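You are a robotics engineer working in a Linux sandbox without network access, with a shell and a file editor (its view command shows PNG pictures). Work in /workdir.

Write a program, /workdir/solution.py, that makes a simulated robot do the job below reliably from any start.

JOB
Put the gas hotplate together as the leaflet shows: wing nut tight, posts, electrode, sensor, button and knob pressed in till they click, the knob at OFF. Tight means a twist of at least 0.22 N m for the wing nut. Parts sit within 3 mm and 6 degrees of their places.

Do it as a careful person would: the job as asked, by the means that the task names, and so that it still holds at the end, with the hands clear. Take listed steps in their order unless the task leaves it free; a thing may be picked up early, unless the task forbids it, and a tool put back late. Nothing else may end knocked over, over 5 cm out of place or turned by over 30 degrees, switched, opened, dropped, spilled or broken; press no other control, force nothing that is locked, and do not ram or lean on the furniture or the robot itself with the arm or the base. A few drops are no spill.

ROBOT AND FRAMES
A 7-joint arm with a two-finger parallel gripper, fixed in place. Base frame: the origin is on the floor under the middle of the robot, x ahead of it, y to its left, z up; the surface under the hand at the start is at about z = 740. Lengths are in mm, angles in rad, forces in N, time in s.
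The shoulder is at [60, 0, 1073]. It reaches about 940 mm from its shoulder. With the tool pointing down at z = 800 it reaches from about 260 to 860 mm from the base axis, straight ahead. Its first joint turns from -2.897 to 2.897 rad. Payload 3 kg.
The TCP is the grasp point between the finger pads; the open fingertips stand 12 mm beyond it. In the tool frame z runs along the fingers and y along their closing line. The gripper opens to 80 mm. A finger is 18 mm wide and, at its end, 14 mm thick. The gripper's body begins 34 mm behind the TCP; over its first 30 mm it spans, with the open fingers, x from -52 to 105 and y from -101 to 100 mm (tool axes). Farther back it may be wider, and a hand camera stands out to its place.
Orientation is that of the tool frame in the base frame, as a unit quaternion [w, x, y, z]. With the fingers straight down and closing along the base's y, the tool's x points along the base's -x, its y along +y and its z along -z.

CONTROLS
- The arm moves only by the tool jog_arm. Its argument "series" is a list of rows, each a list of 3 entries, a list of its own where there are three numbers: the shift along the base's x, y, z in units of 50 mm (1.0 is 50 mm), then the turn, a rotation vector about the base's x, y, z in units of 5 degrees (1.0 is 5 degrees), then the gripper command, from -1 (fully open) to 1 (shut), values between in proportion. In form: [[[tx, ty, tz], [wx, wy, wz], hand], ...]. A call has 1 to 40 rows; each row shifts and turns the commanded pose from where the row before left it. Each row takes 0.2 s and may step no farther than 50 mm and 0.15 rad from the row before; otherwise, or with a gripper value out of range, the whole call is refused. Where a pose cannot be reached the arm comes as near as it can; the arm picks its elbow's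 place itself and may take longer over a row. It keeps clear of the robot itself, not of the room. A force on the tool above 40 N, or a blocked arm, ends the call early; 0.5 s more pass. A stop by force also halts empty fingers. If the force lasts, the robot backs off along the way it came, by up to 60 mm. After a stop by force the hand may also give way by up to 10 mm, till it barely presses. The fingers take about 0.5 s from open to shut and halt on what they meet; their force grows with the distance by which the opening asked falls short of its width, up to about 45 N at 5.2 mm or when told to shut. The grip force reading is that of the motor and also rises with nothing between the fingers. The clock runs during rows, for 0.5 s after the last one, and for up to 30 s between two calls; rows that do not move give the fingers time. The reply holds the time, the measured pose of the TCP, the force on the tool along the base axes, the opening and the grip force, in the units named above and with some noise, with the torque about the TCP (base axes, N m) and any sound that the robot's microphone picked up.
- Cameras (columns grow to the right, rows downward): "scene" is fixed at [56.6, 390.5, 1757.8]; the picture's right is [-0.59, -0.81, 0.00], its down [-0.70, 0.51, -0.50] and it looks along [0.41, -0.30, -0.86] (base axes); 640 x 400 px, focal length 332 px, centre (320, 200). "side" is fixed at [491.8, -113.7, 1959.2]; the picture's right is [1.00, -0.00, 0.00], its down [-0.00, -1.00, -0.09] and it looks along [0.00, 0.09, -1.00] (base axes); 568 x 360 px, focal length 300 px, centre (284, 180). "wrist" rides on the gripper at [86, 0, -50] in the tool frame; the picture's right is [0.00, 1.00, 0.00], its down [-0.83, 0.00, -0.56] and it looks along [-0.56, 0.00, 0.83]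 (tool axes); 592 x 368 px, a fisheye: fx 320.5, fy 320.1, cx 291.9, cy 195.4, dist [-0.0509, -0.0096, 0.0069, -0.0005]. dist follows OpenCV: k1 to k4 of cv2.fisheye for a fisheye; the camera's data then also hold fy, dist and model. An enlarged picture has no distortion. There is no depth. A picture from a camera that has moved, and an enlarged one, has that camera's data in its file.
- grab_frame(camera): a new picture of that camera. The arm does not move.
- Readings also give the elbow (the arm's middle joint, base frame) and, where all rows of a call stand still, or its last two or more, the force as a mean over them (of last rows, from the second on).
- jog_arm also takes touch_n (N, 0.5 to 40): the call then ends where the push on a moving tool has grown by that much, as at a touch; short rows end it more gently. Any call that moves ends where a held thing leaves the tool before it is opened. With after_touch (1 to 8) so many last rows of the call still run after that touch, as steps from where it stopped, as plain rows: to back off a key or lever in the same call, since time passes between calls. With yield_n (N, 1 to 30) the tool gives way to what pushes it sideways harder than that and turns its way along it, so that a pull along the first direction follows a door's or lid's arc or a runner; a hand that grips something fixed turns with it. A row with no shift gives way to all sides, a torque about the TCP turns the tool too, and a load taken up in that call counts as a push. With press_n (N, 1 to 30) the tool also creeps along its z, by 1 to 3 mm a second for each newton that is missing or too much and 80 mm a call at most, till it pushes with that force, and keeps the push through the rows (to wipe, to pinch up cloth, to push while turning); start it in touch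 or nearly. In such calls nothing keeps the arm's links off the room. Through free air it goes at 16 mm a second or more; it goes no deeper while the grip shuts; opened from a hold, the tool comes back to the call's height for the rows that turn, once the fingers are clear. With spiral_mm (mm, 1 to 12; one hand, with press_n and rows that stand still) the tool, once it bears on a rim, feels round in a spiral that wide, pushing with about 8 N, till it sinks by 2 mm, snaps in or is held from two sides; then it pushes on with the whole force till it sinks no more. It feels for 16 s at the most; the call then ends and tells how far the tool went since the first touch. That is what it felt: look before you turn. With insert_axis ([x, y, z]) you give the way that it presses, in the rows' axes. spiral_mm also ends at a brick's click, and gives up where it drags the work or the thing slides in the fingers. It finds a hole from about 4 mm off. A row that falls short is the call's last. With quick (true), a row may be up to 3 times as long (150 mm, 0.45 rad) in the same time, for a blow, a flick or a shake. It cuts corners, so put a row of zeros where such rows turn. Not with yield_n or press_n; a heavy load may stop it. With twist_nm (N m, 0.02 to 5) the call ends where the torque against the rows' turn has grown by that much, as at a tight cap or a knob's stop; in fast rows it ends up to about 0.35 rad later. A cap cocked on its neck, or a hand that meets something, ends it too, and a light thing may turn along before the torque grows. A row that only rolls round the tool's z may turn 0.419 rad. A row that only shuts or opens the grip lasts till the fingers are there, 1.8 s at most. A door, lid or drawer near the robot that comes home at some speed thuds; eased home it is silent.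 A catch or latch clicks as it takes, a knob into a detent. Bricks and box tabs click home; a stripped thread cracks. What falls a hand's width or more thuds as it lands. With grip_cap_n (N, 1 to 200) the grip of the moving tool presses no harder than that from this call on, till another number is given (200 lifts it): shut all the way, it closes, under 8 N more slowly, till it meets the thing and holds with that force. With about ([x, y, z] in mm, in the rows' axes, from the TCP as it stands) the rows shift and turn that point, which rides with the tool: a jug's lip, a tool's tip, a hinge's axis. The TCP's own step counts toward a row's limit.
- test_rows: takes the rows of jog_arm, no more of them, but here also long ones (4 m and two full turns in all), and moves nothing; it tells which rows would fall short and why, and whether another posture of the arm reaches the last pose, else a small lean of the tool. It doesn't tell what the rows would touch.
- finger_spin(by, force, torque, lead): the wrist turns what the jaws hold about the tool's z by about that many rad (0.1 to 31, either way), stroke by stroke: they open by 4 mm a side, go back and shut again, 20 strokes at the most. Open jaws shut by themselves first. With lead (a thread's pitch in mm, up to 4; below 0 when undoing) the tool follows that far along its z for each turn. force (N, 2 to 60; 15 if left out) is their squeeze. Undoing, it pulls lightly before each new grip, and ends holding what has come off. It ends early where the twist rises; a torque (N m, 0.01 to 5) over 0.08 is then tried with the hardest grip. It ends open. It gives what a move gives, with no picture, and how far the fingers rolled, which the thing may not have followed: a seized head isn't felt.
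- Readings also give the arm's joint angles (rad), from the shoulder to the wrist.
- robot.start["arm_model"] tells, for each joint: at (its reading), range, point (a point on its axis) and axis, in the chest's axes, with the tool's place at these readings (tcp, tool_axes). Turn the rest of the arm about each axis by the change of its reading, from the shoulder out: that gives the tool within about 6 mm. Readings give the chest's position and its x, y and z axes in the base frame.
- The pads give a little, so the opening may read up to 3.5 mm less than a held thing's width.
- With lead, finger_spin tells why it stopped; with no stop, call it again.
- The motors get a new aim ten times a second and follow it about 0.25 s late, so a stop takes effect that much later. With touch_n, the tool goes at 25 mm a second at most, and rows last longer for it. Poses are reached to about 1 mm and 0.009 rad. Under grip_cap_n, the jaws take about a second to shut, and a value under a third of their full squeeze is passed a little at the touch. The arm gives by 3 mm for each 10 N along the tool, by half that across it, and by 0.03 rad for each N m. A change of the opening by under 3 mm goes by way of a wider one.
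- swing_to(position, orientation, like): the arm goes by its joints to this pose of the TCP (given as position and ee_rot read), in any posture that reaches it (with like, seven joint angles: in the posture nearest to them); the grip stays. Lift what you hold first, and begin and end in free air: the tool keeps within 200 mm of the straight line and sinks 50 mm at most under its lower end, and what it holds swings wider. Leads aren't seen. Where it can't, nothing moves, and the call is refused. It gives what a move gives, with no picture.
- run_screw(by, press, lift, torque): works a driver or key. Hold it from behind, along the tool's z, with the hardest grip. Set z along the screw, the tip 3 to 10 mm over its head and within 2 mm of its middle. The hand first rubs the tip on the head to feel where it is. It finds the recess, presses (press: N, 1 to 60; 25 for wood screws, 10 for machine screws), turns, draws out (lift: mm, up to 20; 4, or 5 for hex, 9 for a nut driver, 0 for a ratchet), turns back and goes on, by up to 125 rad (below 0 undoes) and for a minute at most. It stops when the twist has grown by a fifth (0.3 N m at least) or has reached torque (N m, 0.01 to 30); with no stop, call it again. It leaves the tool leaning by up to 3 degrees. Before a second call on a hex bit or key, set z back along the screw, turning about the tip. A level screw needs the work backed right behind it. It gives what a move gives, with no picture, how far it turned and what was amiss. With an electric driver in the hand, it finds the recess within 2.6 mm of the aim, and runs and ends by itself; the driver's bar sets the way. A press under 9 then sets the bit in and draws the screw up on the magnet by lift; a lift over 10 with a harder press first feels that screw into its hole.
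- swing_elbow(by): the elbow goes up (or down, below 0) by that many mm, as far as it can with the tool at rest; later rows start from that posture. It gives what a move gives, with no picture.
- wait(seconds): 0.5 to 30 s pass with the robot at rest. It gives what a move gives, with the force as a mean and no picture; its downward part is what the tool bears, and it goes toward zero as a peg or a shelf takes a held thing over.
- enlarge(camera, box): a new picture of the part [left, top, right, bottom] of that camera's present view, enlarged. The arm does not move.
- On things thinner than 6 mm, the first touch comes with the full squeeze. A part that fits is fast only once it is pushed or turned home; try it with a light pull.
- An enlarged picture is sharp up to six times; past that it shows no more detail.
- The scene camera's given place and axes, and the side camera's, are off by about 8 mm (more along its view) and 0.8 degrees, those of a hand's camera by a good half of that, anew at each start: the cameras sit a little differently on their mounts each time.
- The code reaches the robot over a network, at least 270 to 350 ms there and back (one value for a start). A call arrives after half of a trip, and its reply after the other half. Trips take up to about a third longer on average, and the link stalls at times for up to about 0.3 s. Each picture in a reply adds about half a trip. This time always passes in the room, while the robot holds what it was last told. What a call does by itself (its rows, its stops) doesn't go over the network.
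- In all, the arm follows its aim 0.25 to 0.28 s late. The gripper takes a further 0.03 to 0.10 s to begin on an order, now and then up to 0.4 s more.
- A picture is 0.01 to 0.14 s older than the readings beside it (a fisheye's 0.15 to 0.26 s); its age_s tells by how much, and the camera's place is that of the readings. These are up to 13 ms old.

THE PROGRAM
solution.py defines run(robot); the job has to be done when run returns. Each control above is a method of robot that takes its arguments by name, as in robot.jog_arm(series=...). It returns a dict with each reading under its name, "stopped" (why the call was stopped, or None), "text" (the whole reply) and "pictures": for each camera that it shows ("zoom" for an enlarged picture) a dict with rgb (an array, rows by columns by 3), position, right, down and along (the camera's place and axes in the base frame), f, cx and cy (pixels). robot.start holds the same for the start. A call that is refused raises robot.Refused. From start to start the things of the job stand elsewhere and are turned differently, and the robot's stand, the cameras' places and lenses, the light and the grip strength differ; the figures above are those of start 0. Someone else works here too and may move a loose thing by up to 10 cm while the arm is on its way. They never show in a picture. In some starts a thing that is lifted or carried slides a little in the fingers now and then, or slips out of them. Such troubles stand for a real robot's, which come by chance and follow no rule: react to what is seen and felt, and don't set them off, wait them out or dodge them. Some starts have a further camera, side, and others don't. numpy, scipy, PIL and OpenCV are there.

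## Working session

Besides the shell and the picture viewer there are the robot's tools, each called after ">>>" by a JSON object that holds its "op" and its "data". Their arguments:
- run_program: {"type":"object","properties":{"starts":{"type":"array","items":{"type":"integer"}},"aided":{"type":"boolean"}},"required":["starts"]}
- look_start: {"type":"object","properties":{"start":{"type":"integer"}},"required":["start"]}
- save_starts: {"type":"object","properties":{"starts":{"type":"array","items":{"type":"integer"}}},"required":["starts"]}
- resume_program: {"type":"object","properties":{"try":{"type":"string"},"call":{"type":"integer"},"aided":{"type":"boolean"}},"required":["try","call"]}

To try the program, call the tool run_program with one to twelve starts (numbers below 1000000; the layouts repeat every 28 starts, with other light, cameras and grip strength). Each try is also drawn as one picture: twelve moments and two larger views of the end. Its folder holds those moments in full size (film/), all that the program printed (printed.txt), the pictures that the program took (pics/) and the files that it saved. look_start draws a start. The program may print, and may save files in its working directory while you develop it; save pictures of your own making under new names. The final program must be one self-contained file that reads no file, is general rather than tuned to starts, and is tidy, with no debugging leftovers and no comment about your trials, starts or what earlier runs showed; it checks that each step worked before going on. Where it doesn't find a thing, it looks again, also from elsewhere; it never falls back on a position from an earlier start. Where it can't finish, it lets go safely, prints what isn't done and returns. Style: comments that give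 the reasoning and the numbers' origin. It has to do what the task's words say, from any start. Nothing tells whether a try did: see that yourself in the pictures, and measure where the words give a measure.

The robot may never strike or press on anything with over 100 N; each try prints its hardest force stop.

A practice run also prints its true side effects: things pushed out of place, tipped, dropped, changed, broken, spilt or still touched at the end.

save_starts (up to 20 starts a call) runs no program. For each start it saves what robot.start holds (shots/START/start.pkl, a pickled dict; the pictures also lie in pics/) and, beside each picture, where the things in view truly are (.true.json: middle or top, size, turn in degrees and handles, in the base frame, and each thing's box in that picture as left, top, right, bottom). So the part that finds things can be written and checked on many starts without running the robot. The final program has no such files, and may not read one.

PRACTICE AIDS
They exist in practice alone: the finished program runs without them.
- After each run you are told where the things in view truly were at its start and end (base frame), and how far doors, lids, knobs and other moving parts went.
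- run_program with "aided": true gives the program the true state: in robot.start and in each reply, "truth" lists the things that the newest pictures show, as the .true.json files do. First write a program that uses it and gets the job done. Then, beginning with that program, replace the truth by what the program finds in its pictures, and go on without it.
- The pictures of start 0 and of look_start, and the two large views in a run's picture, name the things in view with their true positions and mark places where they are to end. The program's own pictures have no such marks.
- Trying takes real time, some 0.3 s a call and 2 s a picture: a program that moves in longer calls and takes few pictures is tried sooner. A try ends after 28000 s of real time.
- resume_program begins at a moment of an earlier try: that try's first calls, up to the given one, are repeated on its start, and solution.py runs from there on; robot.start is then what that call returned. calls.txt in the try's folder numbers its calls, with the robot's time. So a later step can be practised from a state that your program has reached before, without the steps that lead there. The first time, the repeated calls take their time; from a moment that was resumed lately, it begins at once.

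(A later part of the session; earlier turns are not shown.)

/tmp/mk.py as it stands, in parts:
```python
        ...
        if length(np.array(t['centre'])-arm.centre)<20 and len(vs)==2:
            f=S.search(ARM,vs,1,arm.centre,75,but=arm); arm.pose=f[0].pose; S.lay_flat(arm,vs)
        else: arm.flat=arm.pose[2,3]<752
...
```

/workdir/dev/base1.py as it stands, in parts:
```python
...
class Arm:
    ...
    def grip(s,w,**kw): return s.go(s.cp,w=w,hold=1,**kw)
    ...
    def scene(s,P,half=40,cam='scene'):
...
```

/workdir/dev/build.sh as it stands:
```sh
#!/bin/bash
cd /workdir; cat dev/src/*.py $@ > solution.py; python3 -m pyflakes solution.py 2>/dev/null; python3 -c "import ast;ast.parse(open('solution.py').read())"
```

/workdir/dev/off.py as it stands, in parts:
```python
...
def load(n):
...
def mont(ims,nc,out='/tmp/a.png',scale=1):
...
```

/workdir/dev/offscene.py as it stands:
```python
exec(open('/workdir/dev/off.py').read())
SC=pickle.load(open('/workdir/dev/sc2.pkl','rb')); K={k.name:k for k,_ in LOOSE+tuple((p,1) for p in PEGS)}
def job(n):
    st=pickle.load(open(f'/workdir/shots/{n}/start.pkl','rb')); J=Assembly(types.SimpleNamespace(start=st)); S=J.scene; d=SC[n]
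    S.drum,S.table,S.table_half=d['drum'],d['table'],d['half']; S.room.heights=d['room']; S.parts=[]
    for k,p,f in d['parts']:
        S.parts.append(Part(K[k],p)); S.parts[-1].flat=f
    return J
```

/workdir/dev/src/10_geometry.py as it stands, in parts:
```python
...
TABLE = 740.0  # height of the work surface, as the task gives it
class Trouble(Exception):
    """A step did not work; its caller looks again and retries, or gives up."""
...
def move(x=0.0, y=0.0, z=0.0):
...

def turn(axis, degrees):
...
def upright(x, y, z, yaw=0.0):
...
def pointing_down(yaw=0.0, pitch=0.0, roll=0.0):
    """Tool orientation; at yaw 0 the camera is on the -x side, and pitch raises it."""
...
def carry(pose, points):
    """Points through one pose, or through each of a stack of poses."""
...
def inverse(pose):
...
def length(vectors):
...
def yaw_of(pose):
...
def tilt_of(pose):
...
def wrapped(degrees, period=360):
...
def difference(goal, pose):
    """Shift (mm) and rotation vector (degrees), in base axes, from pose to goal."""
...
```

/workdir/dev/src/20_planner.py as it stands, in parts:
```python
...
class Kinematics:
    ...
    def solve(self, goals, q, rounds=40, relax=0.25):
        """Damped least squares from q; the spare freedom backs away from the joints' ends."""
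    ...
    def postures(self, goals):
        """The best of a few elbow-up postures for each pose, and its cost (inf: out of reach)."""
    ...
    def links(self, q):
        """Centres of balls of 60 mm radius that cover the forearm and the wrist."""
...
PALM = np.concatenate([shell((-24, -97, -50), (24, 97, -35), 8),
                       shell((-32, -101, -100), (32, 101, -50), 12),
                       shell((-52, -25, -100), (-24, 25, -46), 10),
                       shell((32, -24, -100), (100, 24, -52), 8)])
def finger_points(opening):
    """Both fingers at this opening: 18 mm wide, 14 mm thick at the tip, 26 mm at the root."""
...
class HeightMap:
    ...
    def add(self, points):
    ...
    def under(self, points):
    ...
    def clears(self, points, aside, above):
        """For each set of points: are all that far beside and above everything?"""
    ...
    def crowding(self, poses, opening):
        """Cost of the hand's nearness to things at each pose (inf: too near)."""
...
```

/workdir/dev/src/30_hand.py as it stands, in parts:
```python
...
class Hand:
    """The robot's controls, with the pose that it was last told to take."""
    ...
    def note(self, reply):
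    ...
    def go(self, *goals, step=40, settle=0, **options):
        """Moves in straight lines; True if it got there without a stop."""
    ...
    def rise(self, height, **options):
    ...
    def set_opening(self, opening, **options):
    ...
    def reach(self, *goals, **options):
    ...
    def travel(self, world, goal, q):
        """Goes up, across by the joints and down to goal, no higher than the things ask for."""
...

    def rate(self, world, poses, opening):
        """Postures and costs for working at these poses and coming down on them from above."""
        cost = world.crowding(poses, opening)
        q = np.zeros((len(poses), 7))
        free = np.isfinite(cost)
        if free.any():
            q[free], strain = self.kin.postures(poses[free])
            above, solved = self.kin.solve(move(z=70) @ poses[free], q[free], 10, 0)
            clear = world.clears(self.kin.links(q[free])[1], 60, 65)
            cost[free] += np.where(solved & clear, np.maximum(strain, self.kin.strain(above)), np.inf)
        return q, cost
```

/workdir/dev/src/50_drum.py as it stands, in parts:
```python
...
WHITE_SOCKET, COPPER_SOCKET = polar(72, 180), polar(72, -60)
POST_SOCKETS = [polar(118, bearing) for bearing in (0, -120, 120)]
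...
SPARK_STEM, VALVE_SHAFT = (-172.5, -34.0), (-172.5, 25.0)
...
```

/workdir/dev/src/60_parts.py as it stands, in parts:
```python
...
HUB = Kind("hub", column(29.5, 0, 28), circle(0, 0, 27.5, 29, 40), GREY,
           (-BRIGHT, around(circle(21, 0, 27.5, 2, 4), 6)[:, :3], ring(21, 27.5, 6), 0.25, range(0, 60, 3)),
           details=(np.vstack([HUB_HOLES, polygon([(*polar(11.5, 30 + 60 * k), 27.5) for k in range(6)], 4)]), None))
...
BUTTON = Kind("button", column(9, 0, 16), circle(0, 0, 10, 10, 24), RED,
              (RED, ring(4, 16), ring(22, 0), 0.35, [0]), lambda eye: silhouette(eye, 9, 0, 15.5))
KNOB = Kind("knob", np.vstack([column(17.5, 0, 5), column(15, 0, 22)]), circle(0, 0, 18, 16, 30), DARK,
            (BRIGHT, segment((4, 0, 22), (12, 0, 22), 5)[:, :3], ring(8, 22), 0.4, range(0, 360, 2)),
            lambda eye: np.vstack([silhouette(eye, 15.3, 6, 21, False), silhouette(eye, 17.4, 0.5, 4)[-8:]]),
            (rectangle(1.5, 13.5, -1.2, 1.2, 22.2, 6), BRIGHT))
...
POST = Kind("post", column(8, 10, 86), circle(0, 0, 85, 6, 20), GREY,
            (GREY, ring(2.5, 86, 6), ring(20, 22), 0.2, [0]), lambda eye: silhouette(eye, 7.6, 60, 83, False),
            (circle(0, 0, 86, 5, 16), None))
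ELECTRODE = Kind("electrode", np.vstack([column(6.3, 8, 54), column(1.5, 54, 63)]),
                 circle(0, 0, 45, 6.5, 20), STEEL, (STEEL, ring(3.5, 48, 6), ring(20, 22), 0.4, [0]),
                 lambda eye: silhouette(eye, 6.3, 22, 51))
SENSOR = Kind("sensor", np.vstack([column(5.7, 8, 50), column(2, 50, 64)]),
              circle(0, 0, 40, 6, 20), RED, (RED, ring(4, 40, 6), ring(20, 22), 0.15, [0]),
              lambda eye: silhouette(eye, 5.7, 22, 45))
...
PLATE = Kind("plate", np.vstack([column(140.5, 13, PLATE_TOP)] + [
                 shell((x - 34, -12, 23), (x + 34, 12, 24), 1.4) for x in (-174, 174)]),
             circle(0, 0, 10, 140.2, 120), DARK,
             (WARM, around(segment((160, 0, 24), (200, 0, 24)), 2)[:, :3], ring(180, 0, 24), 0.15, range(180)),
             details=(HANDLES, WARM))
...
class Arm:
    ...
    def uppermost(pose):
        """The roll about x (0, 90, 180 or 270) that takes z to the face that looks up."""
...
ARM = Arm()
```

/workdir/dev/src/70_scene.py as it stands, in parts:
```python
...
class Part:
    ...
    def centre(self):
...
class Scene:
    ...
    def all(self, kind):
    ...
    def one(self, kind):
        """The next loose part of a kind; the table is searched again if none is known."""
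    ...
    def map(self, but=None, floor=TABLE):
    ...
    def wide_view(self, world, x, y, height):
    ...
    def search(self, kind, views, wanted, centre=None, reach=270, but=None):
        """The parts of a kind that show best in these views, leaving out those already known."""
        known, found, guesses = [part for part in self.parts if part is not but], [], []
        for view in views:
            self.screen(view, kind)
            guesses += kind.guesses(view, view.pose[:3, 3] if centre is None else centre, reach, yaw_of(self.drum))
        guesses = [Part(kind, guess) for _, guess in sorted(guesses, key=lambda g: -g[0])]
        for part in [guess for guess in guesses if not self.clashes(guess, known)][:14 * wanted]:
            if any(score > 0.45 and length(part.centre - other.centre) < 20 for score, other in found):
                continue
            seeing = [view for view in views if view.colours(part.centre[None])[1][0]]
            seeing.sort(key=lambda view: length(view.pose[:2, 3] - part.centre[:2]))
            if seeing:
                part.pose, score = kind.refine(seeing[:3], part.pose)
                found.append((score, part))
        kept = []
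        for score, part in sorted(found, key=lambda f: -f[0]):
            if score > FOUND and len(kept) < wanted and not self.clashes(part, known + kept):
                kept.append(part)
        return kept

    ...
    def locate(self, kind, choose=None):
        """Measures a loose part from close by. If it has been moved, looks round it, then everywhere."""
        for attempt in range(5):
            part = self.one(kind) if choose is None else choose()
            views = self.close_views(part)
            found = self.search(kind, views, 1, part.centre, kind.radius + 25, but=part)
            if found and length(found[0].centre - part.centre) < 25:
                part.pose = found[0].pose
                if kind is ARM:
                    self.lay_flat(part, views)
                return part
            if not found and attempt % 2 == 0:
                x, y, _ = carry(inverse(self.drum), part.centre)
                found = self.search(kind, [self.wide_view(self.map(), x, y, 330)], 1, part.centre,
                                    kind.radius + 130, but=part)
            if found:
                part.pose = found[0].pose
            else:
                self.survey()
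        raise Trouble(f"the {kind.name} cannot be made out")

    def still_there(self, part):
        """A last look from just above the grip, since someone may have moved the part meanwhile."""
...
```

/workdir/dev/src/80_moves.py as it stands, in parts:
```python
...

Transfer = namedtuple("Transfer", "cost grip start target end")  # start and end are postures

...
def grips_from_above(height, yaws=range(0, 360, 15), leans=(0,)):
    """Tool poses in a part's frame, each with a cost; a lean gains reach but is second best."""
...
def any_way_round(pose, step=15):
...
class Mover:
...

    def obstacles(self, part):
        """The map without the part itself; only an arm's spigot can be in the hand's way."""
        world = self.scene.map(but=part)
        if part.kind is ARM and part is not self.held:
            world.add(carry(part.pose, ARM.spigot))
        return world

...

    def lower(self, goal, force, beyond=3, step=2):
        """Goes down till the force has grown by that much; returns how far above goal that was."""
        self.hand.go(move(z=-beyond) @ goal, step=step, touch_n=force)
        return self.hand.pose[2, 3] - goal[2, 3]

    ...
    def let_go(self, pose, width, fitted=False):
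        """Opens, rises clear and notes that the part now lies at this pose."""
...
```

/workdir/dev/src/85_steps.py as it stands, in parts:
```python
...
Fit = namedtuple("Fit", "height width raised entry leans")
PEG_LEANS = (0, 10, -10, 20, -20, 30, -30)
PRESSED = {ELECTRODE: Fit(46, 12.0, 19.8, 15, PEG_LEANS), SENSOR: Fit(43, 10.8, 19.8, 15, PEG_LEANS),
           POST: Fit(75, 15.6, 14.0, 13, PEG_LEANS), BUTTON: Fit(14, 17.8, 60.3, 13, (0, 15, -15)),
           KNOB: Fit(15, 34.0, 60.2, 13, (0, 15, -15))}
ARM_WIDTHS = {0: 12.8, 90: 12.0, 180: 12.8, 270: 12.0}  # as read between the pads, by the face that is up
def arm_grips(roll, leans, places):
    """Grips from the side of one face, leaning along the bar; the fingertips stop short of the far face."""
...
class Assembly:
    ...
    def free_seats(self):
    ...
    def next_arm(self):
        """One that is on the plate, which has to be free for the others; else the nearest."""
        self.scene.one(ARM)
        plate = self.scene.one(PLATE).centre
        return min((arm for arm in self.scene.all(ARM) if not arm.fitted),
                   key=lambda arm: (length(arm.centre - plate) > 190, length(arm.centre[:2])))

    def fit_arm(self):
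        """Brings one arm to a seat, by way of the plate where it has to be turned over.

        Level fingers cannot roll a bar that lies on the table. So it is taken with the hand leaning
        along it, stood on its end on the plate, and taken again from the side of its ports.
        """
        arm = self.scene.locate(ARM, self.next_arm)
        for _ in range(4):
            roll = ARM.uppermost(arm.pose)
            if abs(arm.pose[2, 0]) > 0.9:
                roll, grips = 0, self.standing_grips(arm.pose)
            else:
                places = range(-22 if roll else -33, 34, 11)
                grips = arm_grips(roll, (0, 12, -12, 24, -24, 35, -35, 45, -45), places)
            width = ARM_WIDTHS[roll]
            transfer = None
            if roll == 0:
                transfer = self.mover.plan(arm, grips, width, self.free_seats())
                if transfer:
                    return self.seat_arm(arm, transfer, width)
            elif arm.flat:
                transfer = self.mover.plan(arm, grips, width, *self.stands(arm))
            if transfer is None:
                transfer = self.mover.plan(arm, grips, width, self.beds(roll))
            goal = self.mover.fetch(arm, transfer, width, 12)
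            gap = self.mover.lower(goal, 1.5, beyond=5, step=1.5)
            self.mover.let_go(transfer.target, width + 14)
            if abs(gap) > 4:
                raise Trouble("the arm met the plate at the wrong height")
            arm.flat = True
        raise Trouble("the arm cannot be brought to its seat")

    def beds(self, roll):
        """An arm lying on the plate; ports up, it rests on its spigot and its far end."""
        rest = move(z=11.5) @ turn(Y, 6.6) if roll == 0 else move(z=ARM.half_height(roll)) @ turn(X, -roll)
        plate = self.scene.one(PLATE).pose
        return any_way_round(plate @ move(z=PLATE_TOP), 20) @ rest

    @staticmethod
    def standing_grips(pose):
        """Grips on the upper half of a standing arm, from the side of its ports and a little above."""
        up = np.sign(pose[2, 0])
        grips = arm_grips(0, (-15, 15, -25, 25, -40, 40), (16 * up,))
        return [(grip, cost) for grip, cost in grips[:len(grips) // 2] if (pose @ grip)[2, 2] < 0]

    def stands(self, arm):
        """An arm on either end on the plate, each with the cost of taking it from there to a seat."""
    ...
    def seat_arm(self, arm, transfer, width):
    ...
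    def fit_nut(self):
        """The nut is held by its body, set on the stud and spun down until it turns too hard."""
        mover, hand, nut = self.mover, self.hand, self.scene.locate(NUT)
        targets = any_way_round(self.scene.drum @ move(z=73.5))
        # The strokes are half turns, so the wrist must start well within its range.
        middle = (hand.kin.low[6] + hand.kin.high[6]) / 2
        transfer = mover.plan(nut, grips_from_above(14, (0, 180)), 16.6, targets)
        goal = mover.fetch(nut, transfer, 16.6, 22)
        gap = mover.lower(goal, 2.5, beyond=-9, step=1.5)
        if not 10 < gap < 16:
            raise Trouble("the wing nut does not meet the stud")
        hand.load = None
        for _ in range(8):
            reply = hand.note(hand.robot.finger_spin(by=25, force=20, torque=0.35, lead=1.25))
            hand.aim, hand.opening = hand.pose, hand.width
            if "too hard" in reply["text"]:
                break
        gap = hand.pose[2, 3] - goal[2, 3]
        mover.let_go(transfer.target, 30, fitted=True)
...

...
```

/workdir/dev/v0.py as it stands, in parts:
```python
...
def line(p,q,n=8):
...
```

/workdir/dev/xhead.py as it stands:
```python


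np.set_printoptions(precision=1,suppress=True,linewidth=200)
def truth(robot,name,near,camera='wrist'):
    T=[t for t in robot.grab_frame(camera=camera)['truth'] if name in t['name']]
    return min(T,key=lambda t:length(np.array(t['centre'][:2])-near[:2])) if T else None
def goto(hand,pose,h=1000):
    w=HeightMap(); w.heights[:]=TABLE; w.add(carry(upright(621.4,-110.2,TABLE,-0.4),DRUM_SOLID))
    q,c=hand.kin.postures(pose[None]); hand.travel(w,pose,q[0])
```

```bash
cd /workdir; python3 - <<'E'
def sub(f,a,b):
    s=open(f).read(); assert a in s,(f,a); open(f,'w').write(s.replace(a,b))
f='dev/src/70_scene.py'
sub(f,'''            guesses += kind.guesses(view, view.pose[:3, 3] if centre is None else centre, reach, yaw_of(self.drum))
        guesses = [Part(kind, guess) for _, guess in sorted(guesses, key=lambda g: -g[0])]
''','''            middle, window = (view.pose[:3, 3], reach) if centre is None else (centre, reach + kind.radius + 10)
            guesses += kind.guesses(view, middle, window, yaw_of(self.drum))
        guesses = [Part(kind, guess) for _, guess in sorted(guesses, key=lambda g: -g[0])
                   if centre is None or length(guess[:2, 3] - centre[:2]) < reach]
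''')
sub(f,'''            found = self.search(kind, views, 1, part.centre, kind.radius + 25, but=part)
            if found and length(found[0].centre - part.centre) < 25:
''','''            found = self.search(kind, views, 1, part.centre, 20, but=part)
            if found:
''')
sub(f,'''            if not found and attempt % 2 == 0:
                x, y, _ = carry(inverse(self.drum), part.centre)
                found = self.search(kind, [self.wide_view(self.map(), x, y, 330)], 1, part.centre,
                                    kind.radius + 130, but=part)
''','''            if attempt % 2 == 0:
                x, y, _ = carry(inverse(self.drum), part.centre)
                found = self.search(kind, [self.wide_view(self.map(), x, y, 330)], 1, part.centre, 130, but=part)
''')
E
sed -i 's/f=S.search(ARM,vs,1,arm.centre,75,but=arm); arm.pose=f\[0\].pose; S.lay_flat(arm,vs)/f=S.search(ARM,vs,1,arm.centre,20,but=arm); arm.pose=f[0].pose if f else arm.pose; S.lay_flat(arm,vs); print(n,bool(f),ARM.uppermost(arm.pose),"pitch %.0f"%np.degrees(np.arcsin(arm.pose[2,0])),arm.flat,t["tilt"],(carry(arm.pose,(0,0,-5.5))-t["centre"]).round(1))/; s/^    print(n,\[k for.*//' /tmp/mk.py; python3 /tmp/mk.py
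```

```text
0 True 270 pitch -0 True 90 [-1.   0.8 -0. ]
0 True 0 pitch -0 False 0 [-0.   0.3  0.6]
0 True 270 pitch -0 True 90 [-1.2 -0.1 -0. ]
0 True 270 pitch -0 True 90 [-1.2  1.4  0. ]
1 True 0 pitch -1 False 0 [-0.3  0.7  1.5]
1 True 0 pitch -0 False 0 [0.4 1.2 1.2]
1 True 0 pitch -0 False 0 [0.2 0.7 0.1]
1 True 0 pitch -20 False 20 [0.7 1.2 0.5]
2 True 270 pitch 0 True 90 [ 0.7  1.  -0. ]
2 True 0 pitch 3 False 6 [ 0.1  0.3 -0.2]
2 True 90 pitch -0 True 90 [-0.6  0.8 -0. ]
2 True 270 pitch 0 True 90 [ 1.   0.8 -0. ]
2 True 0 pitch -10 False 24 [ 1.9  1.8 -0.2]
3 True 270 pitch 0 True 90 [-0.7 -0.7  0. ]
3 True 270 pitch 0 True 90 [ 0.1 -0.5 -0. ]
3 True 270 pitch -0 True 90 [-0.2  1.3  0. ]
3 True 270 pitch -0 True 90 [0.3 1.3 0. ]
3 True 0 pitch -0 False 0 [-0.1  0.8  0.8]
5 True 0 pitch -0 False 0 [ 1.   0.5 -0.2]
5 True 0 pitch 0 False 0 [ 0.4  0.6 -0.7]
5 True 270 pitch -6 False 91 [ 0.8 -0.3 -1.1]
5 True 180 pitch 0 True 180 [0.  1.3 0.5]
7 True 270 pitch -0 True 90 [ 0.4  0.6 -0. ]
7 True 0 pitch -0 False 0 [0.7 0.2 0.9]
7 True 270 pitch 0 True 90 [0.7 0.7 0. ]
7 True 270 pitch -0 False 90 [0.7 0.9 1.4]
7 True 270 pitch 0 True 90 [ 0.3 -1.   0. ]
9 True 270 pitch 0 True 90 [-0.3  0.6  0. ]
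9 True 270 pitch -0 True 90 [-1.4 -0.4  0. ]
9 True 0 pitch -1 False 1 [ 0.  -1.  -0.4]
9 True 270 pitch -0 True 90 [-1.3  0.3 -0. ]
10 True 0 pitch -0 False 0 [0.9 0.3 0. ]
10 True 270 pitch 0 True 90 [ 0.6 -0.4  0. ]
10 True 90 pitch -11 False 89 [ 0.1 -0.9  0.5]
10 True 180 pitch -2 False 180 [ 1.4 -0.   1. ]
```

```bash
cd /workdir; python3 - <<'E'
def sub(f,a,b):
    s=open(f).read(); assert a in s,(f,a); open(f,'w').write(s.replace(a,b))
f='dev/src/30_hand.py'
sub(f,'''    def rate(self, world, poses, opening):
        """Postures and costs for working at these poses and coming down on them from above."""
        cost = world.crowding(poses, opening)
''','''    def rate(self, world, poses, *openings):
        """Postures and costs for working at these poses and coming down on them from above."""
        cost = np.min([world.crowding(poses, min(opening, 80)) for opening in openings], 0)
''')
f='dev/src/80_moves.py'
s=open(f).read()
a=s.index('    def obstacles(self, part):'); b=s.index('    def lower(self, goal')
s=s[:a]+'''    def obstacles(self, part, skew=0):
        """The map without the part itself, but for what of an arm can be in the fingers' way."""
        world = self.scene.map(but=part)
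        if part.kind is ARM:
            world.add(carry(part.pose, ARM.solid if skew else ARM.spigot))
        return world

    @staticmethod
    def openings(width, skew=0):
        """Openings to choose from, the widest first."""
        return np.arange(80, 25, -8) if skew else np.minimum(width + np.array([26, 18, 13, 9]), 80)

    def plan(self, part, grips, width, targets, surcharge=0.0, skew=0):
        """The easiest pair of a grip and a target, or None if the hand has no room for any.

        With a skew the hand comes turned by that much; shutting swings the part into line.
        """
        hand, best = self.hand, None
        grips, extra = (np.array(column) for column in zip(*grips))
        poses = part.pose @ grips
        poses[:, :3, :3] = turn(Z, skew)[:3, :3] @ poses[:, :3, :3]
        starts, costs = hand.rate(self.obstacles(part, skew), poses, *self.openings(width, skew)[0 if skew else -1:])
        costs += extra + 0.2 * length(starts - hand.q) + abs(skew) / 20
        world = self.scene.map(but=part)
        for k in np.argsort(costs)[:60]:
            if not costs[k] + 0.7 < (best.cost if best else np.inf):
                break
            ends, total = hand.rate(world, targets @ grips[k], width + 9)
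            total += costs[k] + surcharge + 0.15 * length(ends - starts[k])
            j = total.argmin()
            if total[j] < (best.cost if best else np.inf):
                best = Transfer(total[j], grips[k], skew, poses[k], starts[k], targets[j], ends[j])
        return best

    def room_to_open(self, world, pose, width, skew=0):
        """The widest of the openings that crowd the fingers least."""
        openings = self.openings(width, skew)
        return openings[np.argmin([world.crowding(pose[None], opening)[0] for opening in openings])]

    def hover(self, world, pose, q, height):
        above = move(z=height) @ pose
        self.hand.travel(world, above, self.hand.kin.solve(above[None], q[None], 10, 0)[0][0])

    def grasp(self, part, transfer, width):
        """Comes down on a part, shuts and lifts; the width read shows whether it is between the pads."""
        hand, pose, skew = self.hand, transfer.pose, transfer.skew
        opening = self.room_to_open(self.obstacles(part, skew), pose, width, skew)
        hand.set_opening(opening)
        self.hover(self.scene.map(), pose, transfer.start, 55)
        if not self.scene.still_there(part):
            raise Trouble(f"the {part.kind.name} has been moved")
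        if not hand.go(pose, step=6, touch_n=5):
            raise Trouble(f"the fingers met something at the {part.kind.name}")
        # Shutting centres the part between the pads and squares it to them; the rest of the offset stays.
        shift, spin = difference(inverse(pose) @ hand.pose, np.eye(4))
        self.grip = transfer.grip @ move(shift[0], 0, shift[2]) @ turn(Y, spin[1])
        if skew:  # a gentle pinch shoves nothing aside; the full squeeze comes above the drum's rim
            hand.set_opening(0, grip_cap_n=8)
            hand.rise(90 if hand.width > width - 2 else 0, step=6)
        hand.set_opening(0, grip_cap_n=200)
        if abs(hand.width - width) > 2:
            hand.go(pose, step=6, touch_n=3)
            hand.set_opening(opening)
            raise Trouble(f"the fingers missed the {part.kind.name}")
        self.held, self.origin = part, (pose, transfer.start)
        hand.load, hand.held_width = carry(inverse(self.grip), part.kind.solid[::23]), hand.width
        self.scene.parts.remove(part)
        if not skew:
            hand.reach(move(z=25) @ hand.aim, step=5)

    def fetch(self, part, transfer, width, height):
        """Picks a part up and holds it this high over its target; returns the tool's pose at the target."""
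        if transfer is None:
            raise Trouble(f"the hand has no room to take the {part.kind.name}")
        self.grasp(part, transfer, width)
        goal = transfer.target @ self.grip
        self.hover(self.scene.map(), goal, transfer.end, height)
        return goal

'''+s[b:]
s=s.replace('''Transfer = namedtuple("Transfer", "cost grip start target end")  # start and end are postures''','''# A grip is the tool's pose on the part. It is taken at pose, in the posture start, and brings the part to
# target, in the posture end.
Transfer = namedtuple("Transfer", "cost grip skew pose start target end")''')
open(f,'w').write(s)

f='dev/src/85_steps.py'
s=open(f).read()
a=s.index('        arm = self.scene.locate(ARM, self.next_arm)'); b=s.index('    def beds(self, roll):')
s=s[:a]+'''        arm = self.scene.locate(ARM, self.next_arm)
        for _ in range(4):
            purpose, transfer, width = self.plan_arm(arm)
            if purpose == "seat":
                return self.seat_arm(arm, transfer, width)
            goal = self.mover.fetch(arm, transfer, width, 12)
            gap = self.mover.lower(goal, 1.5, beyond=8, step=1.5)
            if purpose == "stand" and abs(gap) > 6:
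                raise Trouble("the arm met the plate at the wrong height")
            self.mover.let_go(transfer.target, width + 14)
            if purpose == "bed":
                arm = self.scene.locate(ARM, self.next_arm)
        raise Trouble("the arm cannot be brought to its seat")

    def plan_arm(self, arm):
        """The next move of an arm: to a seat, onto its end, or just to the plate, where there is room."""
        plan, roll = self.mover.plan, ARM.uppermost(arm.pose)
        if abs(arm.pose[2, 0]) > 0.9:
            roll, grips = 0, self.standing_grips(arm.pose)
        else:
            grips = arm_grips(roll, (0, 12, -12, 24, -24, 35, -35, 45, -45), range(-22 if roll else -33, 34, 11))
        width, options = ARM_WIDTHS[roll], []

        def best():
            return min((option for option in options if option[1]), key=lambda o: o[1].cost, default=(None, None))

        def wanting(cost):
            return best()[1] is None or best()[1].cost > cost

        if roll == 0:
            options.append(("seat", plan(arm, grips, width, self.free_seats())))
        elif arm.flat:
            options.append(("stand", plan(arm, grips, width, *self.stands(arm))))
        # One more move is worth about as much as working near a joint's end or close to other things.
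        if wanting(6) and not (self.on_plate(arm) and arm.flat and best()[1]):
            options.append(("bed", plan(arm, grips, width, self.beds(roll), 5)))
        for skew in (25, -25, 45, -45, 62, -62):
            if wanting(9 + abs(skew) / 20) and not self.on_plate(arm):
                grips = arm_grips(roll, (0, 15, -15, 30, -30, 42, -42), (-38, -25, -12, 0, 12, 25, 38))
                options.append(("bed", plan(arm, grips, width, self.beds(roll), 6, skew)))
        return *best(), width

    def on_plate(self, arm):
        return length(arm.centre - self.scene.one(PLATE).centre) < 130

'''+s[b:]
s=s.replace('''        plate = self.scene.one(PLATE).centre
        return min((arm for arm in self.scene.all(ARM) if not arm.fitted),
                   key=lambda arm: (length(arm.centre - plate) > 190, length(arm.centre[:2])))''','''        return min((arm for arm in self.scene.all(ARM) if not arm.fitted),
                   key=lambda arm: (not self.on_plate(arm), length(arm.centre[:2])))''')
s=s.replace('''BUTTON: Fit(14, 17.8, 60.3, 13, (0, 15, -15)),
           KNOB: Fit(15, 34.0, 60.2, 13, (0, 15, -15))}''','''BUTTON: Fit(14, 17.8, 60.3, 13, PEG_LEANS),
           KNOB: Fit(15, 34.0, 60.2, 13, PEG_LEANS)}''')
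s=s.replace('''        # The strokes are half turns, so the wrist must start well within its range.
        middle = (hand.kin.low[6] + hand.kin.high[6]) / 2
''','')
open(f,'w').write(s)
E
cat > /tmp/t.py <<'E'
exec(open('/workdir/dev/offscene.py').read())
for n in map(int,sys.argv[1:]):
    J=job(n); S=J.scene
    S.all(HUB)[0].pose=S.drum@move(z=22); print(n,end=': '); t0=time.time()
    for arm in sorted(S.all(ARM),key=lambda a:length(a.centre[:2])):
        roll=ARM.uppermost(arm.pose); t1=time.time()
        pur,T,w=J.plan_arm(arm)
        print(carry(inverse(S.drum),arm.centre)[:2].round().astype(int),'r%d'%roll,pur,'%.1f l%d s%d'%(T.cost,tilt_of(turn(X,-roll)@T.grip@turn(X,180)),T.skew) if T else '','t%.0f'%(time.time()-t1),end=' | ')
        S.parts.remove(arm)
    print('\n   ',end='')
    for b in J.free_seats(): S.parts.append(Part(ARM,b))
    for kind,place,i in ((ELECTRODE,WHITE_SOCKET,0),(SENSOR,COPPER_SOCKET,0),*((POST,s,i) for i,s in enumerate(POST_SOCKETS)),(BUTTON,SPARK_STEM,0),(KNOB,VALVE_SHAFT,0)):
        p=S.all(kind)[i]; how=PRESSED[kind]; seat=S.drum@move(*place,how.raised)
        T=J.mover.plan(p,grips_from_above(how.height,leans=how.leans),how.width,(seat@turn(Z,180))[None] if kind is KNOB else any_way_round(seat)); p.pose=seat
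        print(kind.name[:4],'%.1f(l%d)'%(T.cost,tilt_of(T.grip@turn(X,180))) if T else 'NONE',end=' ')
    print('t%.0f'%(time.time()-t0))
E
export OMP_NUM_THREADS=1 OPENBLAS_NUM_THREADS=1; (python3 /tmp/t.py 0 1 2 3 > /tmp/o1 & python3 /tmp/t.py 5 7 9 10 > /tmp/o2; wait); cat /tmp/o1 /tmp/o2
```

```text
0: [-266  -39] r270 bed 9.0 l45 s0 t11 | [-225 -185] r270 stand 3.2 l0 s0 t5 | [ -33 -199] r0 seat 0.6 l0 s0 t1 | [ 116 -213] r180 bed 8.0 l11 s0 t2 | [  11 -414] r270 bed 10.1 l0 s-25 t9 | [ 170 -278] r180 stand 6.3 l24 s0 t8 | 
   elec 2.9(l0) sens 0.5(l0) post 2.5(l0) post 2.2(l10) post 2.4(l10) butt 3.1(l10) knob 2.6(l10) t48
1: [-123 -208] r0 seat 1.4 l0 s0 t1 | [ -41 -267] r0 seat 0.4 l0 s0 t1 | [  47 -245] r0 seat 0.3 l0 s0 t1 | [  91 -246] r0 seat 0.4 l0 s0 t1 | [ 174 -188] r270 bed 5.5 l0 s0 t19 | [ 181 -357] r270 bed 5.6 l0 s0 t18 | 
   elec 2.1(l0) sens 0.4(l0) post 2.2(l10) post 2.1(l10) post 2.1(l10) butt 5.3(l19) knob 3.5(l10) t54
2: [-211 -179] r270 stand 3.4 l11 s0 t5 | [-203 -311] r270 bed 5.6 l0 s0 t18 | [ -68 -184] r0 bed 11.1 l29 s-45 t7 | [ -52 -267] r0 seat 1.9 l0 s0 t1 | [ 105 -259] r180 bed 5.6 l0 s0 t11 | [ 170 -248] r90 stand 8.5 l24 s0 t10 | 
   elec 2.7(l0) sens 0.4(l0) post 2.1(l10) post 2.3(l10) post 2.4(l10) butt 4.4(l10) knob 2.5(l0) t61
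3: [-225 -198] r270 stand 4.0 l24 s0 t8 | [-207 -310] r270 stand 2.5 l0 s0 t4 | [  34 -210] r0 seat 0.5 l0 s0 t1 | [ -93 -425] r270 stand 5.1 l45 s0 t4 | [175  39] r270 None  t6 | [ 169 -215] r270 stand 2.4 l11 s0 t4 | 
   elec 2.4(l0) sens 0.5(l0) post 2.5(l0) post 2.4(l10) post 2.7(l0) butt 4.9(l20) knob 2.9(l10) t41
5: [-202 -253] r180 stand 2.8 l11 s0 t6 | [ -82 -229] r0 seat 0.4 l0 s0 t1 | [ -38 -231] r0 seat 0.5 l0 s0 t1 | [  13 -202] r180 bed 6.0 l11 s0 t12 | [ 151 -203] r270 bed 8.7 l24 s0 t2 | [ 158 -280] r270 bed 14.8 l29 s-62 t12 | 
   elec 3.3(l10) sens 0.5(l0) post 2.1(l10) post 2.5(l10) post 3.1(l10) butt 5.6(l19) knob 0.8(l0) t44
7: [-217 -202] r270 stand 3.3 l0 s0 t5 | [-185 -280] r270 stand 2.2 l0 s0 t5 | [-182 -376] r270 stand 3.3 l11 s0 t8 | [  22 -270] r0 seat 2.7 l11 s0 t1 | [  85 -152] r270 bed 18.2 l29 s-62 t4 | [ 167 -110] r270 None  t8 | 
   elec 2.2(l0) sens 0.5(l0) post 2.2(l10) post 4.2(l19) post 7.1(l29) butt 8.5(l19) knob 0.9(l0) t39
9: [-252    2] r270 bed 11.5 l42 s-25 t15 | [-232 -283] r270 stand 3.3 l11 s0 t7 | [-104 -234] r270 None  t5 | [  57 -189] r0 bed 11.8 l0 s-25 t3 | [  80 -425] r270 None  t8 | [ 161 -279] r270 bed 13.9 l29 s-25 t9 | 
   elec 2.1(l0) sens 0.5(l0) post 2.2(l10) post 2.4(l10) post 3.3(l10) butt 0.5(l0) knob 0.7(l0) t58
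10: [-180 -243] r270 bed 9.6 l0 s-25 t11 | [-102 -134] r180 bed 15.8 l29 s62 t4 | [ -90 -249] r0 seat 0.5 l0 s0 t1 | [ 124 -181] r90 bed 9.3 l14 s-25 t6 | [  33 -408] r270 bed 18.6 l14 s-62 t7 | [ 148 -282] r180 bed 8.4 l11 s0 t6 | 
   elec 3.4(l10) sens 0.6(l0) post 2.2(l10) post 2.4(l10) post 2.5(l10) butt 11.1(l29) knob 2.6(l10) t44
```

```bash
cd /workdir; cat > /tmp/t3.py <<'E'
exec(open('/workdir/dev/offscene.py').read())
ims=[]
for n,c in ((3,(175,39)),(7,(167,-110)),(9,(-104,-234)),(9,(80,-425)),(7,(85,-152)),(10,(33,-408))):
    J=job(n); S=J.scene; H=J.hand
    arm=min(S.all(ARM),key=lambda a:length(carry(inverse(S.drum),a.centre)[:2]-c)); roll=ARM.uppermost(arm.pose)
    print(n,c,'R',np.hypot(arm.centre[0]-60,arm.centre[1]).round())
    G=np.array([g for g,_ in arm_grips(roll,(0,15,-15,30,-30,42,-42,55,-55),(-44,-38,-25,-12,0,12,25,38,44))])
    for skew in (0,25,-25,45,-45,62,-62,72,-72):
        P=arm.pose@G; P[:,:3,:3]=turn(Z,skew)[:3,:3]@P[:,:3,:3]; W=J.mover.obstacles(arm,skew)
        f=np.any([W.clears(carry(P,finger_points(o)),2,.8) for o in (J.mover.openings(12,skew))],0)
        p=W.clears(carry(P,PALM),6,3); p2=W.clears(carry(P,PALM),2,1)
        k=f&p2; r=l=0
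        if k.any():
            q,cst=H.kin.postures(P[k]); r=np.isfinite(cst); l=r&W.clears(H.kin.links(q)[1],60,65)
        print('   skew',skew,'fingers',f.sum(),'palm',p.sum(),'both',(f&p).sum(),'tight',k.sum(),'reach',np.sum(r),'links',np.sum(l),'min %.1f'%cst.min() if k.any() else '')
    W=S.map(); x,y=np.meshgrid(np.arange(-150,150,.8),np.arange(-150,150,.8)); P=carry(S.drum,np.stack([x+c[0],y+c[1],0*x],-1)); h=W.under(P)-TABLE
    im=cv2.applyColorMap(np.uint8(np.clip(np.sqrt(h/100),0,1)*255),cv2.COLORMAP_VIRIDIS)[...,::-1].copy()
    r=np.hypot(P[...,0]-60,P[...,1]); im[np.abs(r-804)<1]=255; ims.append(im[::-1])
mont(ims,3)
E
python3 /tmp/t3.py
```

```text
3 (175, 39) R 731.0
   skew 0 fingers 40 palm 0 both 0 tight 0 reach 0 links 0 
   skew 25 fingers 4 palm 0 both 0 tight 0 reach 0 links 0 
   skew -25 fingers 68 palm 0 both 0 tight 0 reach 0 links 0 
   skew 45 fingers 0 palm 0 both 0 tight 0 reach 0 links 0 
   skew -45 fingers 154 palm 0 both 0 tight 1 reach 1 links 0 min 0.8
   skew 62 fingers 0 palm 0 both 0 tight 0 reach 0 links 0 
   skew -62 fingers 136 palm 5 both 3 tight 6 reach 1 links 0 min 1.2
   skew 72 fingers 0 palm 0 both 0 tight 0 reach 0 links 0 
   skew -72 fingers 0 palm 10 both 0 tight 0 reach 0 links 0 
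7 (167, -110) R 817.0
   skew 0 fingers 234 palm 0 both 0 tight 0 reach 0 links 0 
   skew 25 fingers 308 palm 0 both 0 tight 0 reach 0 links 0 
   skew -25 fingers 306 palm 19 both 19 tight 34 reach 0 links 0 min inf
   skew 45 fingers 230 palm 8 both 4 tight 15 reach 0 links 0 min inf
   skew -45 fingers 290 palm 83 both 82 tight 87 reach 0 links 0 min inf
   skew 62 fingers 72 palm 72 both 18 tight 21 reach 0 links 0 min inf
   skew -62 fingers 136 palm 109 both 31 tight 37 reach 2 links 1 min 2.7
   skew 72 fingers 0 palm 90 both 0 tight 0 reach 0 links 0 
   skew -72 fingers 0 palm 111 both 0 tight 0 reach 0 links 0 
9 (-104, -234) R 619.0
   skew 0 fingers 0 palm 14 both 0 tight 0 reach 0 links 0 
   skew 25 fingers 0 palm 48 both 0 tight 0 reach 0 links 0 
   skew -25 fingers 0 palm 83 both 0 tight 0 reach 0 links 0 
   skew 45 fingers 0 palm 82 both 0 tight 0 reach 0 links 0 
   skew -45 fingers 0 palm 91 both 0 tight 0 reach 0 links 0 
   skew 62 fingers 0 palm 120 both 0 tight 0 reach 0 links 0 
   skew -62 fingers 0 palm 98 both 0 tight 0 reach 0 links 0 
   skew 72 fingers 0 palm 124 both 0 tight 0 reach 0 links 0 
   skew -72 fingers 0 palm 111 both 0 tight 0 reach 0 links 0 
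9 (80, -425) R 871.0
   skew 0 fingers 160 palm 113 both 70 tight 80 reach 0 links 0 min inf
   skew 25 fingers 196 palm 112 both 77 tight 89 reach 0 links 0 min inf
   skew -25 fingers 166 palm 122 both 79 tight 91 reach 0 links 0 min inf
   skew 45 fingers 186 palm 124 both 82 tight 96 reach 0 links 0 min inf
   skew -45 fingers 148 palm 79 both 55 tight 68 reach 0 links 0 min inf
   skew 62 fingers 62 palm 107 both 18 tight 26 reach 0 links 0 min inf
   skew -62 fingers 72 palm 64 both 23 tight 34 reach 0 links 0 min inf
   skew 72 fingers 0 palm 103 both 0 tight 0 reach 0 links 0 
   skew -72 fingers 0 palm 61 both 0 tight 0 reach 0 links 0 
7 (85, -152) R 751.0
   skew 0 fingers 0 palm 31 both 0 tight 0 reach 0 links 0 
   skew 25 fingers 60 palm 0 both 0 tight 2 reach 0 links 0 min inf
   skew -25 fingers 0 palm 49 both 0 tight 0 reach 0 links 0 
   skew 45 fingers 84 palm 0 both 0 tight 0 reach 0 links 0 
   skew -45 fingers 16 palm 52 both 1 tight 2 reach 0 links 0 min inf
   skew 62 fingers 44 palm 0 both 0 tight 0 reach 0 links 0 
   skew -62 fingers 22 palm 43 both 2 tight 3 reach 3 links 3 min 2.4
   skew 72 fingers 0 palm 0 both 0 tight 0 reach 0 links 0 
   skew -72 fingers 0 palm 26 both 0 tight 0 reach 0 links 0 
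10 (33, -408) R 747.0
   skew 0 fingers 226 palm 1 both 1 tight 2 reach 0 links 0 min inf
   skew 25 fingers 110 palm 0 both 0 tight 0 reach 0 links 0 
   skew -25 fingers 138 palm 17 both 17 tight 26 reach 0 links 0 min inf
   skew 45 fingers 44 palm 0 both 0 tight 0 reach 0 links 0 
   skew -45 fingers 116 palm 42 both 32 tight 40 reach 4 links 0 min 1.5
   skew 62 fingers 24 palm 29 both 4 tight 5 reach 1 links 1 min 2.6
   skew -62 fingers 146 palm 78 both 21 tight 33 reach 13 links 7 min 0.6
   skew 72 fingers 0 palm 68 both 0 tight 0 reach 0 links 0 
   skew -72 fingers 2 palm 85 both 0 tight 0 reach 0 links 0 
```

View /tmp/a.png

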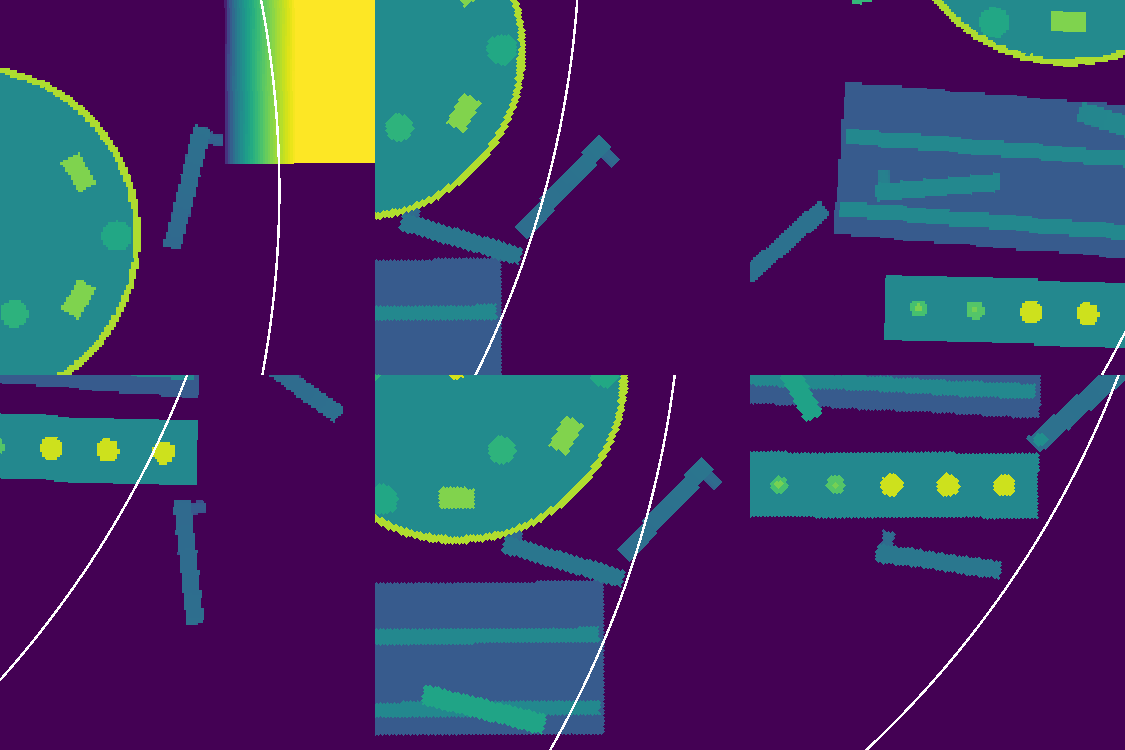

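```bash
cd /workdir; python3 - <<'E'
import json,glob,numpy as np
for n in range(14):
    T={}
    for f in glob.glob(f'shots/{n}/pics/*.true.json'):
        d=json.load(open(f)); d=d if isinstance(d,list) else d.get('things',d)
        for t in d: T[t['name'],tuple(t['centre'])]=t
    D=[t for t in T.values() if 'drum' in t['name']][0]; y=np.radians(D['yaw']+90); c=np.array(D['centre'][:2])+38.7*np.array([np.cos(y),np.sin(y)])
    R=np.array([[np.cos(y),np.sin(y)],[-np.sin(y),np.cos(y)]])
    print(n,c.round(),round(D['yaw']+90),' '.join('%s R%d/%d'%((R@(np.array(t['centre'][:2])-c)).round().astype(int).tolist(),np.hypot(t['centre'][0]-60,t['centre'][1]),t['tilt']) for t in T.values() if 'arm' in t['name']), 'postR',max([int(np.hypot(t['centre'][0]-60,t['centre'][1])) for t in T.values() if 'post' in t['name']],default=0))
E
cat > dev/x1.py <<'E'
def run(robot):
    hand=Hand(robot); near=np.array([395,-299,747])
    goto(hand,move(380,-299,900)@pointing_down(0))
    t=truth(robot,'arm',near); print(t)
    goto(hand,move(*t['centre'][:2],830)@pointing_down(0))
    t=truth(robot,'arm',near); hand.set_opening(0)
    for phi,lean,roll,place,N,d in ((0,0,0,0,3,(0,-30)),(90,0,0,35,3,(0,30)),(45,30,0,-35,3,(30,0)),(0,20,20,0,3,(-30,0)),(90,35,0,0,6,(0,-30))):
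        c=np.array(t['centre']); yaw=wrapped(t['yaw']+phi,180)
        A=upright(*c,t['yaw']); top=carry(A,(place,5.5,7))
        O=pointing_down(yaw,lean,roll); F=carry(O,finger_points(0)); low=F[F[:,2]<F[:,2].min()+.5].mean(0)
        P=move(*(top-low))@O
        goto(hand,move(z=40)@P); ok=hand.go(move(z=-4)@P,step=2,touch_n=N); print('down',ok,hand.pose[:3,3]-P[:3,3],hand.force)
        r=hand.note(robot.wait(seconds=.6)); print(' rest',hand.force,hand.pose[:3,3]-P[:3,3])
        hand.go(move(z=-.3*N)@hand.aim,settle=3);  print(' pressed',hand.force)
        ok=hand.go(move(*d)@hand.aim,step=3); t2=truth(robot,'arm',c); print(' drag',ok,d,hand.force,t['yaw'],'->',t2['yaw'],np.array(t2['centre'])-c,t2['tilt'])
        hand.rise(60); t=truth(robot,'arm',c)
E
dev/build.sh dev/xhead.py dev/x1.py
```

```text
0 [ 622. -111.] -1 [-223, -192] R449/90 [12, -417] R774/90 [181, -278] R835/90 [-269, -40] R326/90 [-31, -199] R610/0 [118, -212] R750/12 postR 745
1 [ 512. -286.] -45 [-124, -210] R408/20 [-42, -267] R502/0 [178, -354] R739/90 [171, -192] R697/90 [46, -246] R582/0 [90, -246] R625/0 postR 645
2 [ 477. -392.] -45 [-206, -305] R466/90 [164, -247] R771/90 [-210, -174] R394/90 [-54, -267] R575/6 [-68, -187] R531/24 [105, -260] R719/0 postR 755
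3 [616. -40.] 0 [-214, -310] R489/90 [-232, -198] R402/90 [169, -220] R770/90 [180, 37] R736/90 [-95, -428] R656/90 [33, -210] R639/0 postR 736
4 [615. -90.] 0 [-192, -334] R558/90 [-82, -218] R564/0 [-53, -442] R731/90 [-195, -206] R466/6 [180, -207] R792/90 [110, -439] R849/90 postR 786
5 [534. 406.] 45 [-202, -254] R517/180 [-82, -228] R607/0 [-37, -231] R648/0 [14, -203] R684/13 [165, -284] R854/90 [152, -196] R811/91 postR 809
6 [595.  -0.] -2 [200, -86] R737/90 [-192, -244] R409/90 [-71, -413] R608/90 [205, -358] R813/90 [60, -256] R640/0 [201, -204] R757/90 postR 708
7 [569. 371.] 45 [-190, -281] R575/90 [-217, -197] R501/90 [-184, -371] R641/90 [172, -113] R822/90 [86, -147] R749/90 [21, -270] R741/0 postR 867
8 [647.  -4.] 2 [-232, -204] R421/90 [-129, -410] R630/90 [3, -419] R736/90 [-217, -334] R513/90 [130, -256] R769/90 [-41, -242] R606/0 postR 799
9 [731.  -1.] 1 [-104, -230] R616/90 [88, -423] R875/90 [-234, -281] R526/90 [-257, 3] R414/90 [57, -188] R754/1 [166, -274] R883/90 postR 812
10 [ 442. -428.] -45 [-187, -240] R472/90 [-104, -134] R498/180 [32, -403] R745/90 [-92, -250] R558/0 [147, -282] R786/180 [122, -187] R729/89 postR 758
11 [ 406. -463.] -45 [-209, -199] R459/90 [-191, -335] R565/90 [72, -448] R834/90 [-122, -221] R543/14 [188, -298] R850/90 [173, -187] R792/90 postR 789
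12 [633. 106.] 1 [9, -202] R592/15 [-216, -348] R438/90 [41, -417] R694/90 [-72, -211] R515/0 [170, -217] R753/90 [-59, -444] R621/90 postR 711
13 [600. -96.] 1 [-96, -252] R568/0 [-208, -289] R514/90 [166, -199] R766/6 [-178, -167] R451/1 [166, -341] R833/90 [57, -414] R789/90 postR 740
```

>>> {"op": "run_program", "data": {"starts": [0], "aided": true}}

```text
start 0: the program ran to its end; ended at 93 s after 45 calls; force stops 0; side effects: none; picture: runs/024_start0/film.png
truly, at the start (base frame, mm): gas hotplate drum middle [583.0, -110.0, 784.0], turned -91.0 degrees; burner hub middle [386.0, 81.0, 754.0], turned -75.0 degrees; burner arm middle [395.0, -299.0, 747.0], turned 166.0 degrees; burner arm middle [626.0, -528.0, 747.0], turned 130.0 degrees; burner arm middle [798.0, -392.0, 747.0], turned -167.0 degrees; burner arm middle [352.0, -146.0, 747.0], turned 62.0 degrees; burner arm middle [587.0, -309.0, 762.0], turned -119.0 degrees; burner arm middle [736.0, -325.0, 751.0], turned 5.0 degrees; burner cover middle [393.0, 428.0, 745.0], turned -42.0 degrees; crepe plate middle [624.0, 279.0, 752.0], turned -93.0 degrees; wing nut middle [394.0, 238.0, 749.0], turned -71.0 degrees; plate post middle [565.0, -444.0, 788.0], turned -94.0 degrees; plate post middle [609.0, -448.0, 788.0], turned -94.0 degrees; plate post middle [654.0, -451.0, 788.0], turned -94.0 degrees; spark electrode middle [520.0, -441.0, 776.0], turned -94.0 degrees; flame sensor middle [475.0, -438.0, 776.0], turned -94.0 degrees
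truly, at the end (base frame, mm): gas hotplate drum middle [583.0, -110.0, 784.0], turned -91.0 degrees; burner hub middle [386.0, 81.0, 754.0], turned -75.0 degrees; burner arm middle [398.0, -297.0, 747.0], turned 169.0 degrees; burner arm middle [626.0, -528.0, 747.0], turned 130.0 degrees; burner arm middle [798.0, -392.0, 747.0], turned -167.0 degrees; burner arm middle [352.0, -146.0, 747.0], turned 62.0 degrees; burner arm middle [589.0, -309.0, 762.0], turned -119.0 degrees; burner arm middle [737.0, -325.0, 751.0], turned 5.0 degrees; burner cover middle [393.0, 428.0, 745.0], turned -42.0 degrees; crepe plate middle [624.0, 279.0, 752.0], turned -93.0 degrees; wing nut middle [394.0, 238.0, 749.0], turned -71.0 degrees; plate post middle [565.0, -444.0, 788.0], turned -94.0 degrees; plate post middle [609.0, -448.0, 788.0], turned -94.0 degrees; plate post middle [654.0, -451.0, 788.0], turned -94.0 degrees; spark electrode middle [520.0, -441.0, 776.0], turned -94.0 degrees; flame sensor middle [475.0, -438.0, 776.0], turned -94.0 degrees
{'name': 'burner arm', 'centre': [395.0, -299.0, 747.0], 'size': [98.0, 14.0, 23.0], 'yaw': 166.0, 'tilt': 90, 'foot_top_z': [740.0, 754.0]}
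down False [ 0.  -0.2  0.2] [-0.5  0.3  1.9]
 rest [-0.4 -0.1  0.1] [ 0.  -0.2  0.2]
 pressed [-0.6  0.6  2.7]
 drag True (0, -30) [0.6 0.2 3.7] 166.0 -> 166.0 [  0. -27.   0.] 90
down False [-0.1 -0.3  0.3] [ 0.  -0.4  1.1]
 rest [-0.1  0.1 -0. ] [-0.1 -0.2  0.2]
 pressed [-0.2  0.7  2.8]
 drag True (0, 30) [-0.1 -1.7  2.3] 166.0 -> 166.0 [ 2. 26.  0.] 90
down False [0.4 0.  0. ] [ 0.4 -0.2  1.3]
 rest [ 0.3 -0.   0.3] [0.3 0.  0. ]
 pressed [-0.9  0.3  3. ]
 drag True (30, 0) [-0.8  0.4  0.3] 166.0 -> 169.0 [15. -2.  0.] 90
down False [-0.1 -0.3 -1.2] [-0.5 -1.5  0.9]
 rest [-0.   0.   0.5] [-0.1 -0.3 -1.2]
 pressed [-1.   0.1  3. ]
 drag True (-30, 0) [ 0.1 -0.2 -0.5] 169.0 -> 169.0 [-14.   4.   0.] 90
down True [-0.3  0.4 -4.7] [ 1.3 -0.3  1.2]
 rest [ 0.1 -0.3 -0.1] [-0.3  0.3 -4.5]
 pressed [-0.3  0.1  0.5]
 drag True (0, -30) [ 0.2 -0.3 -0.1] 169.0 -> 169.0 [0. 0. 0.] 90
```

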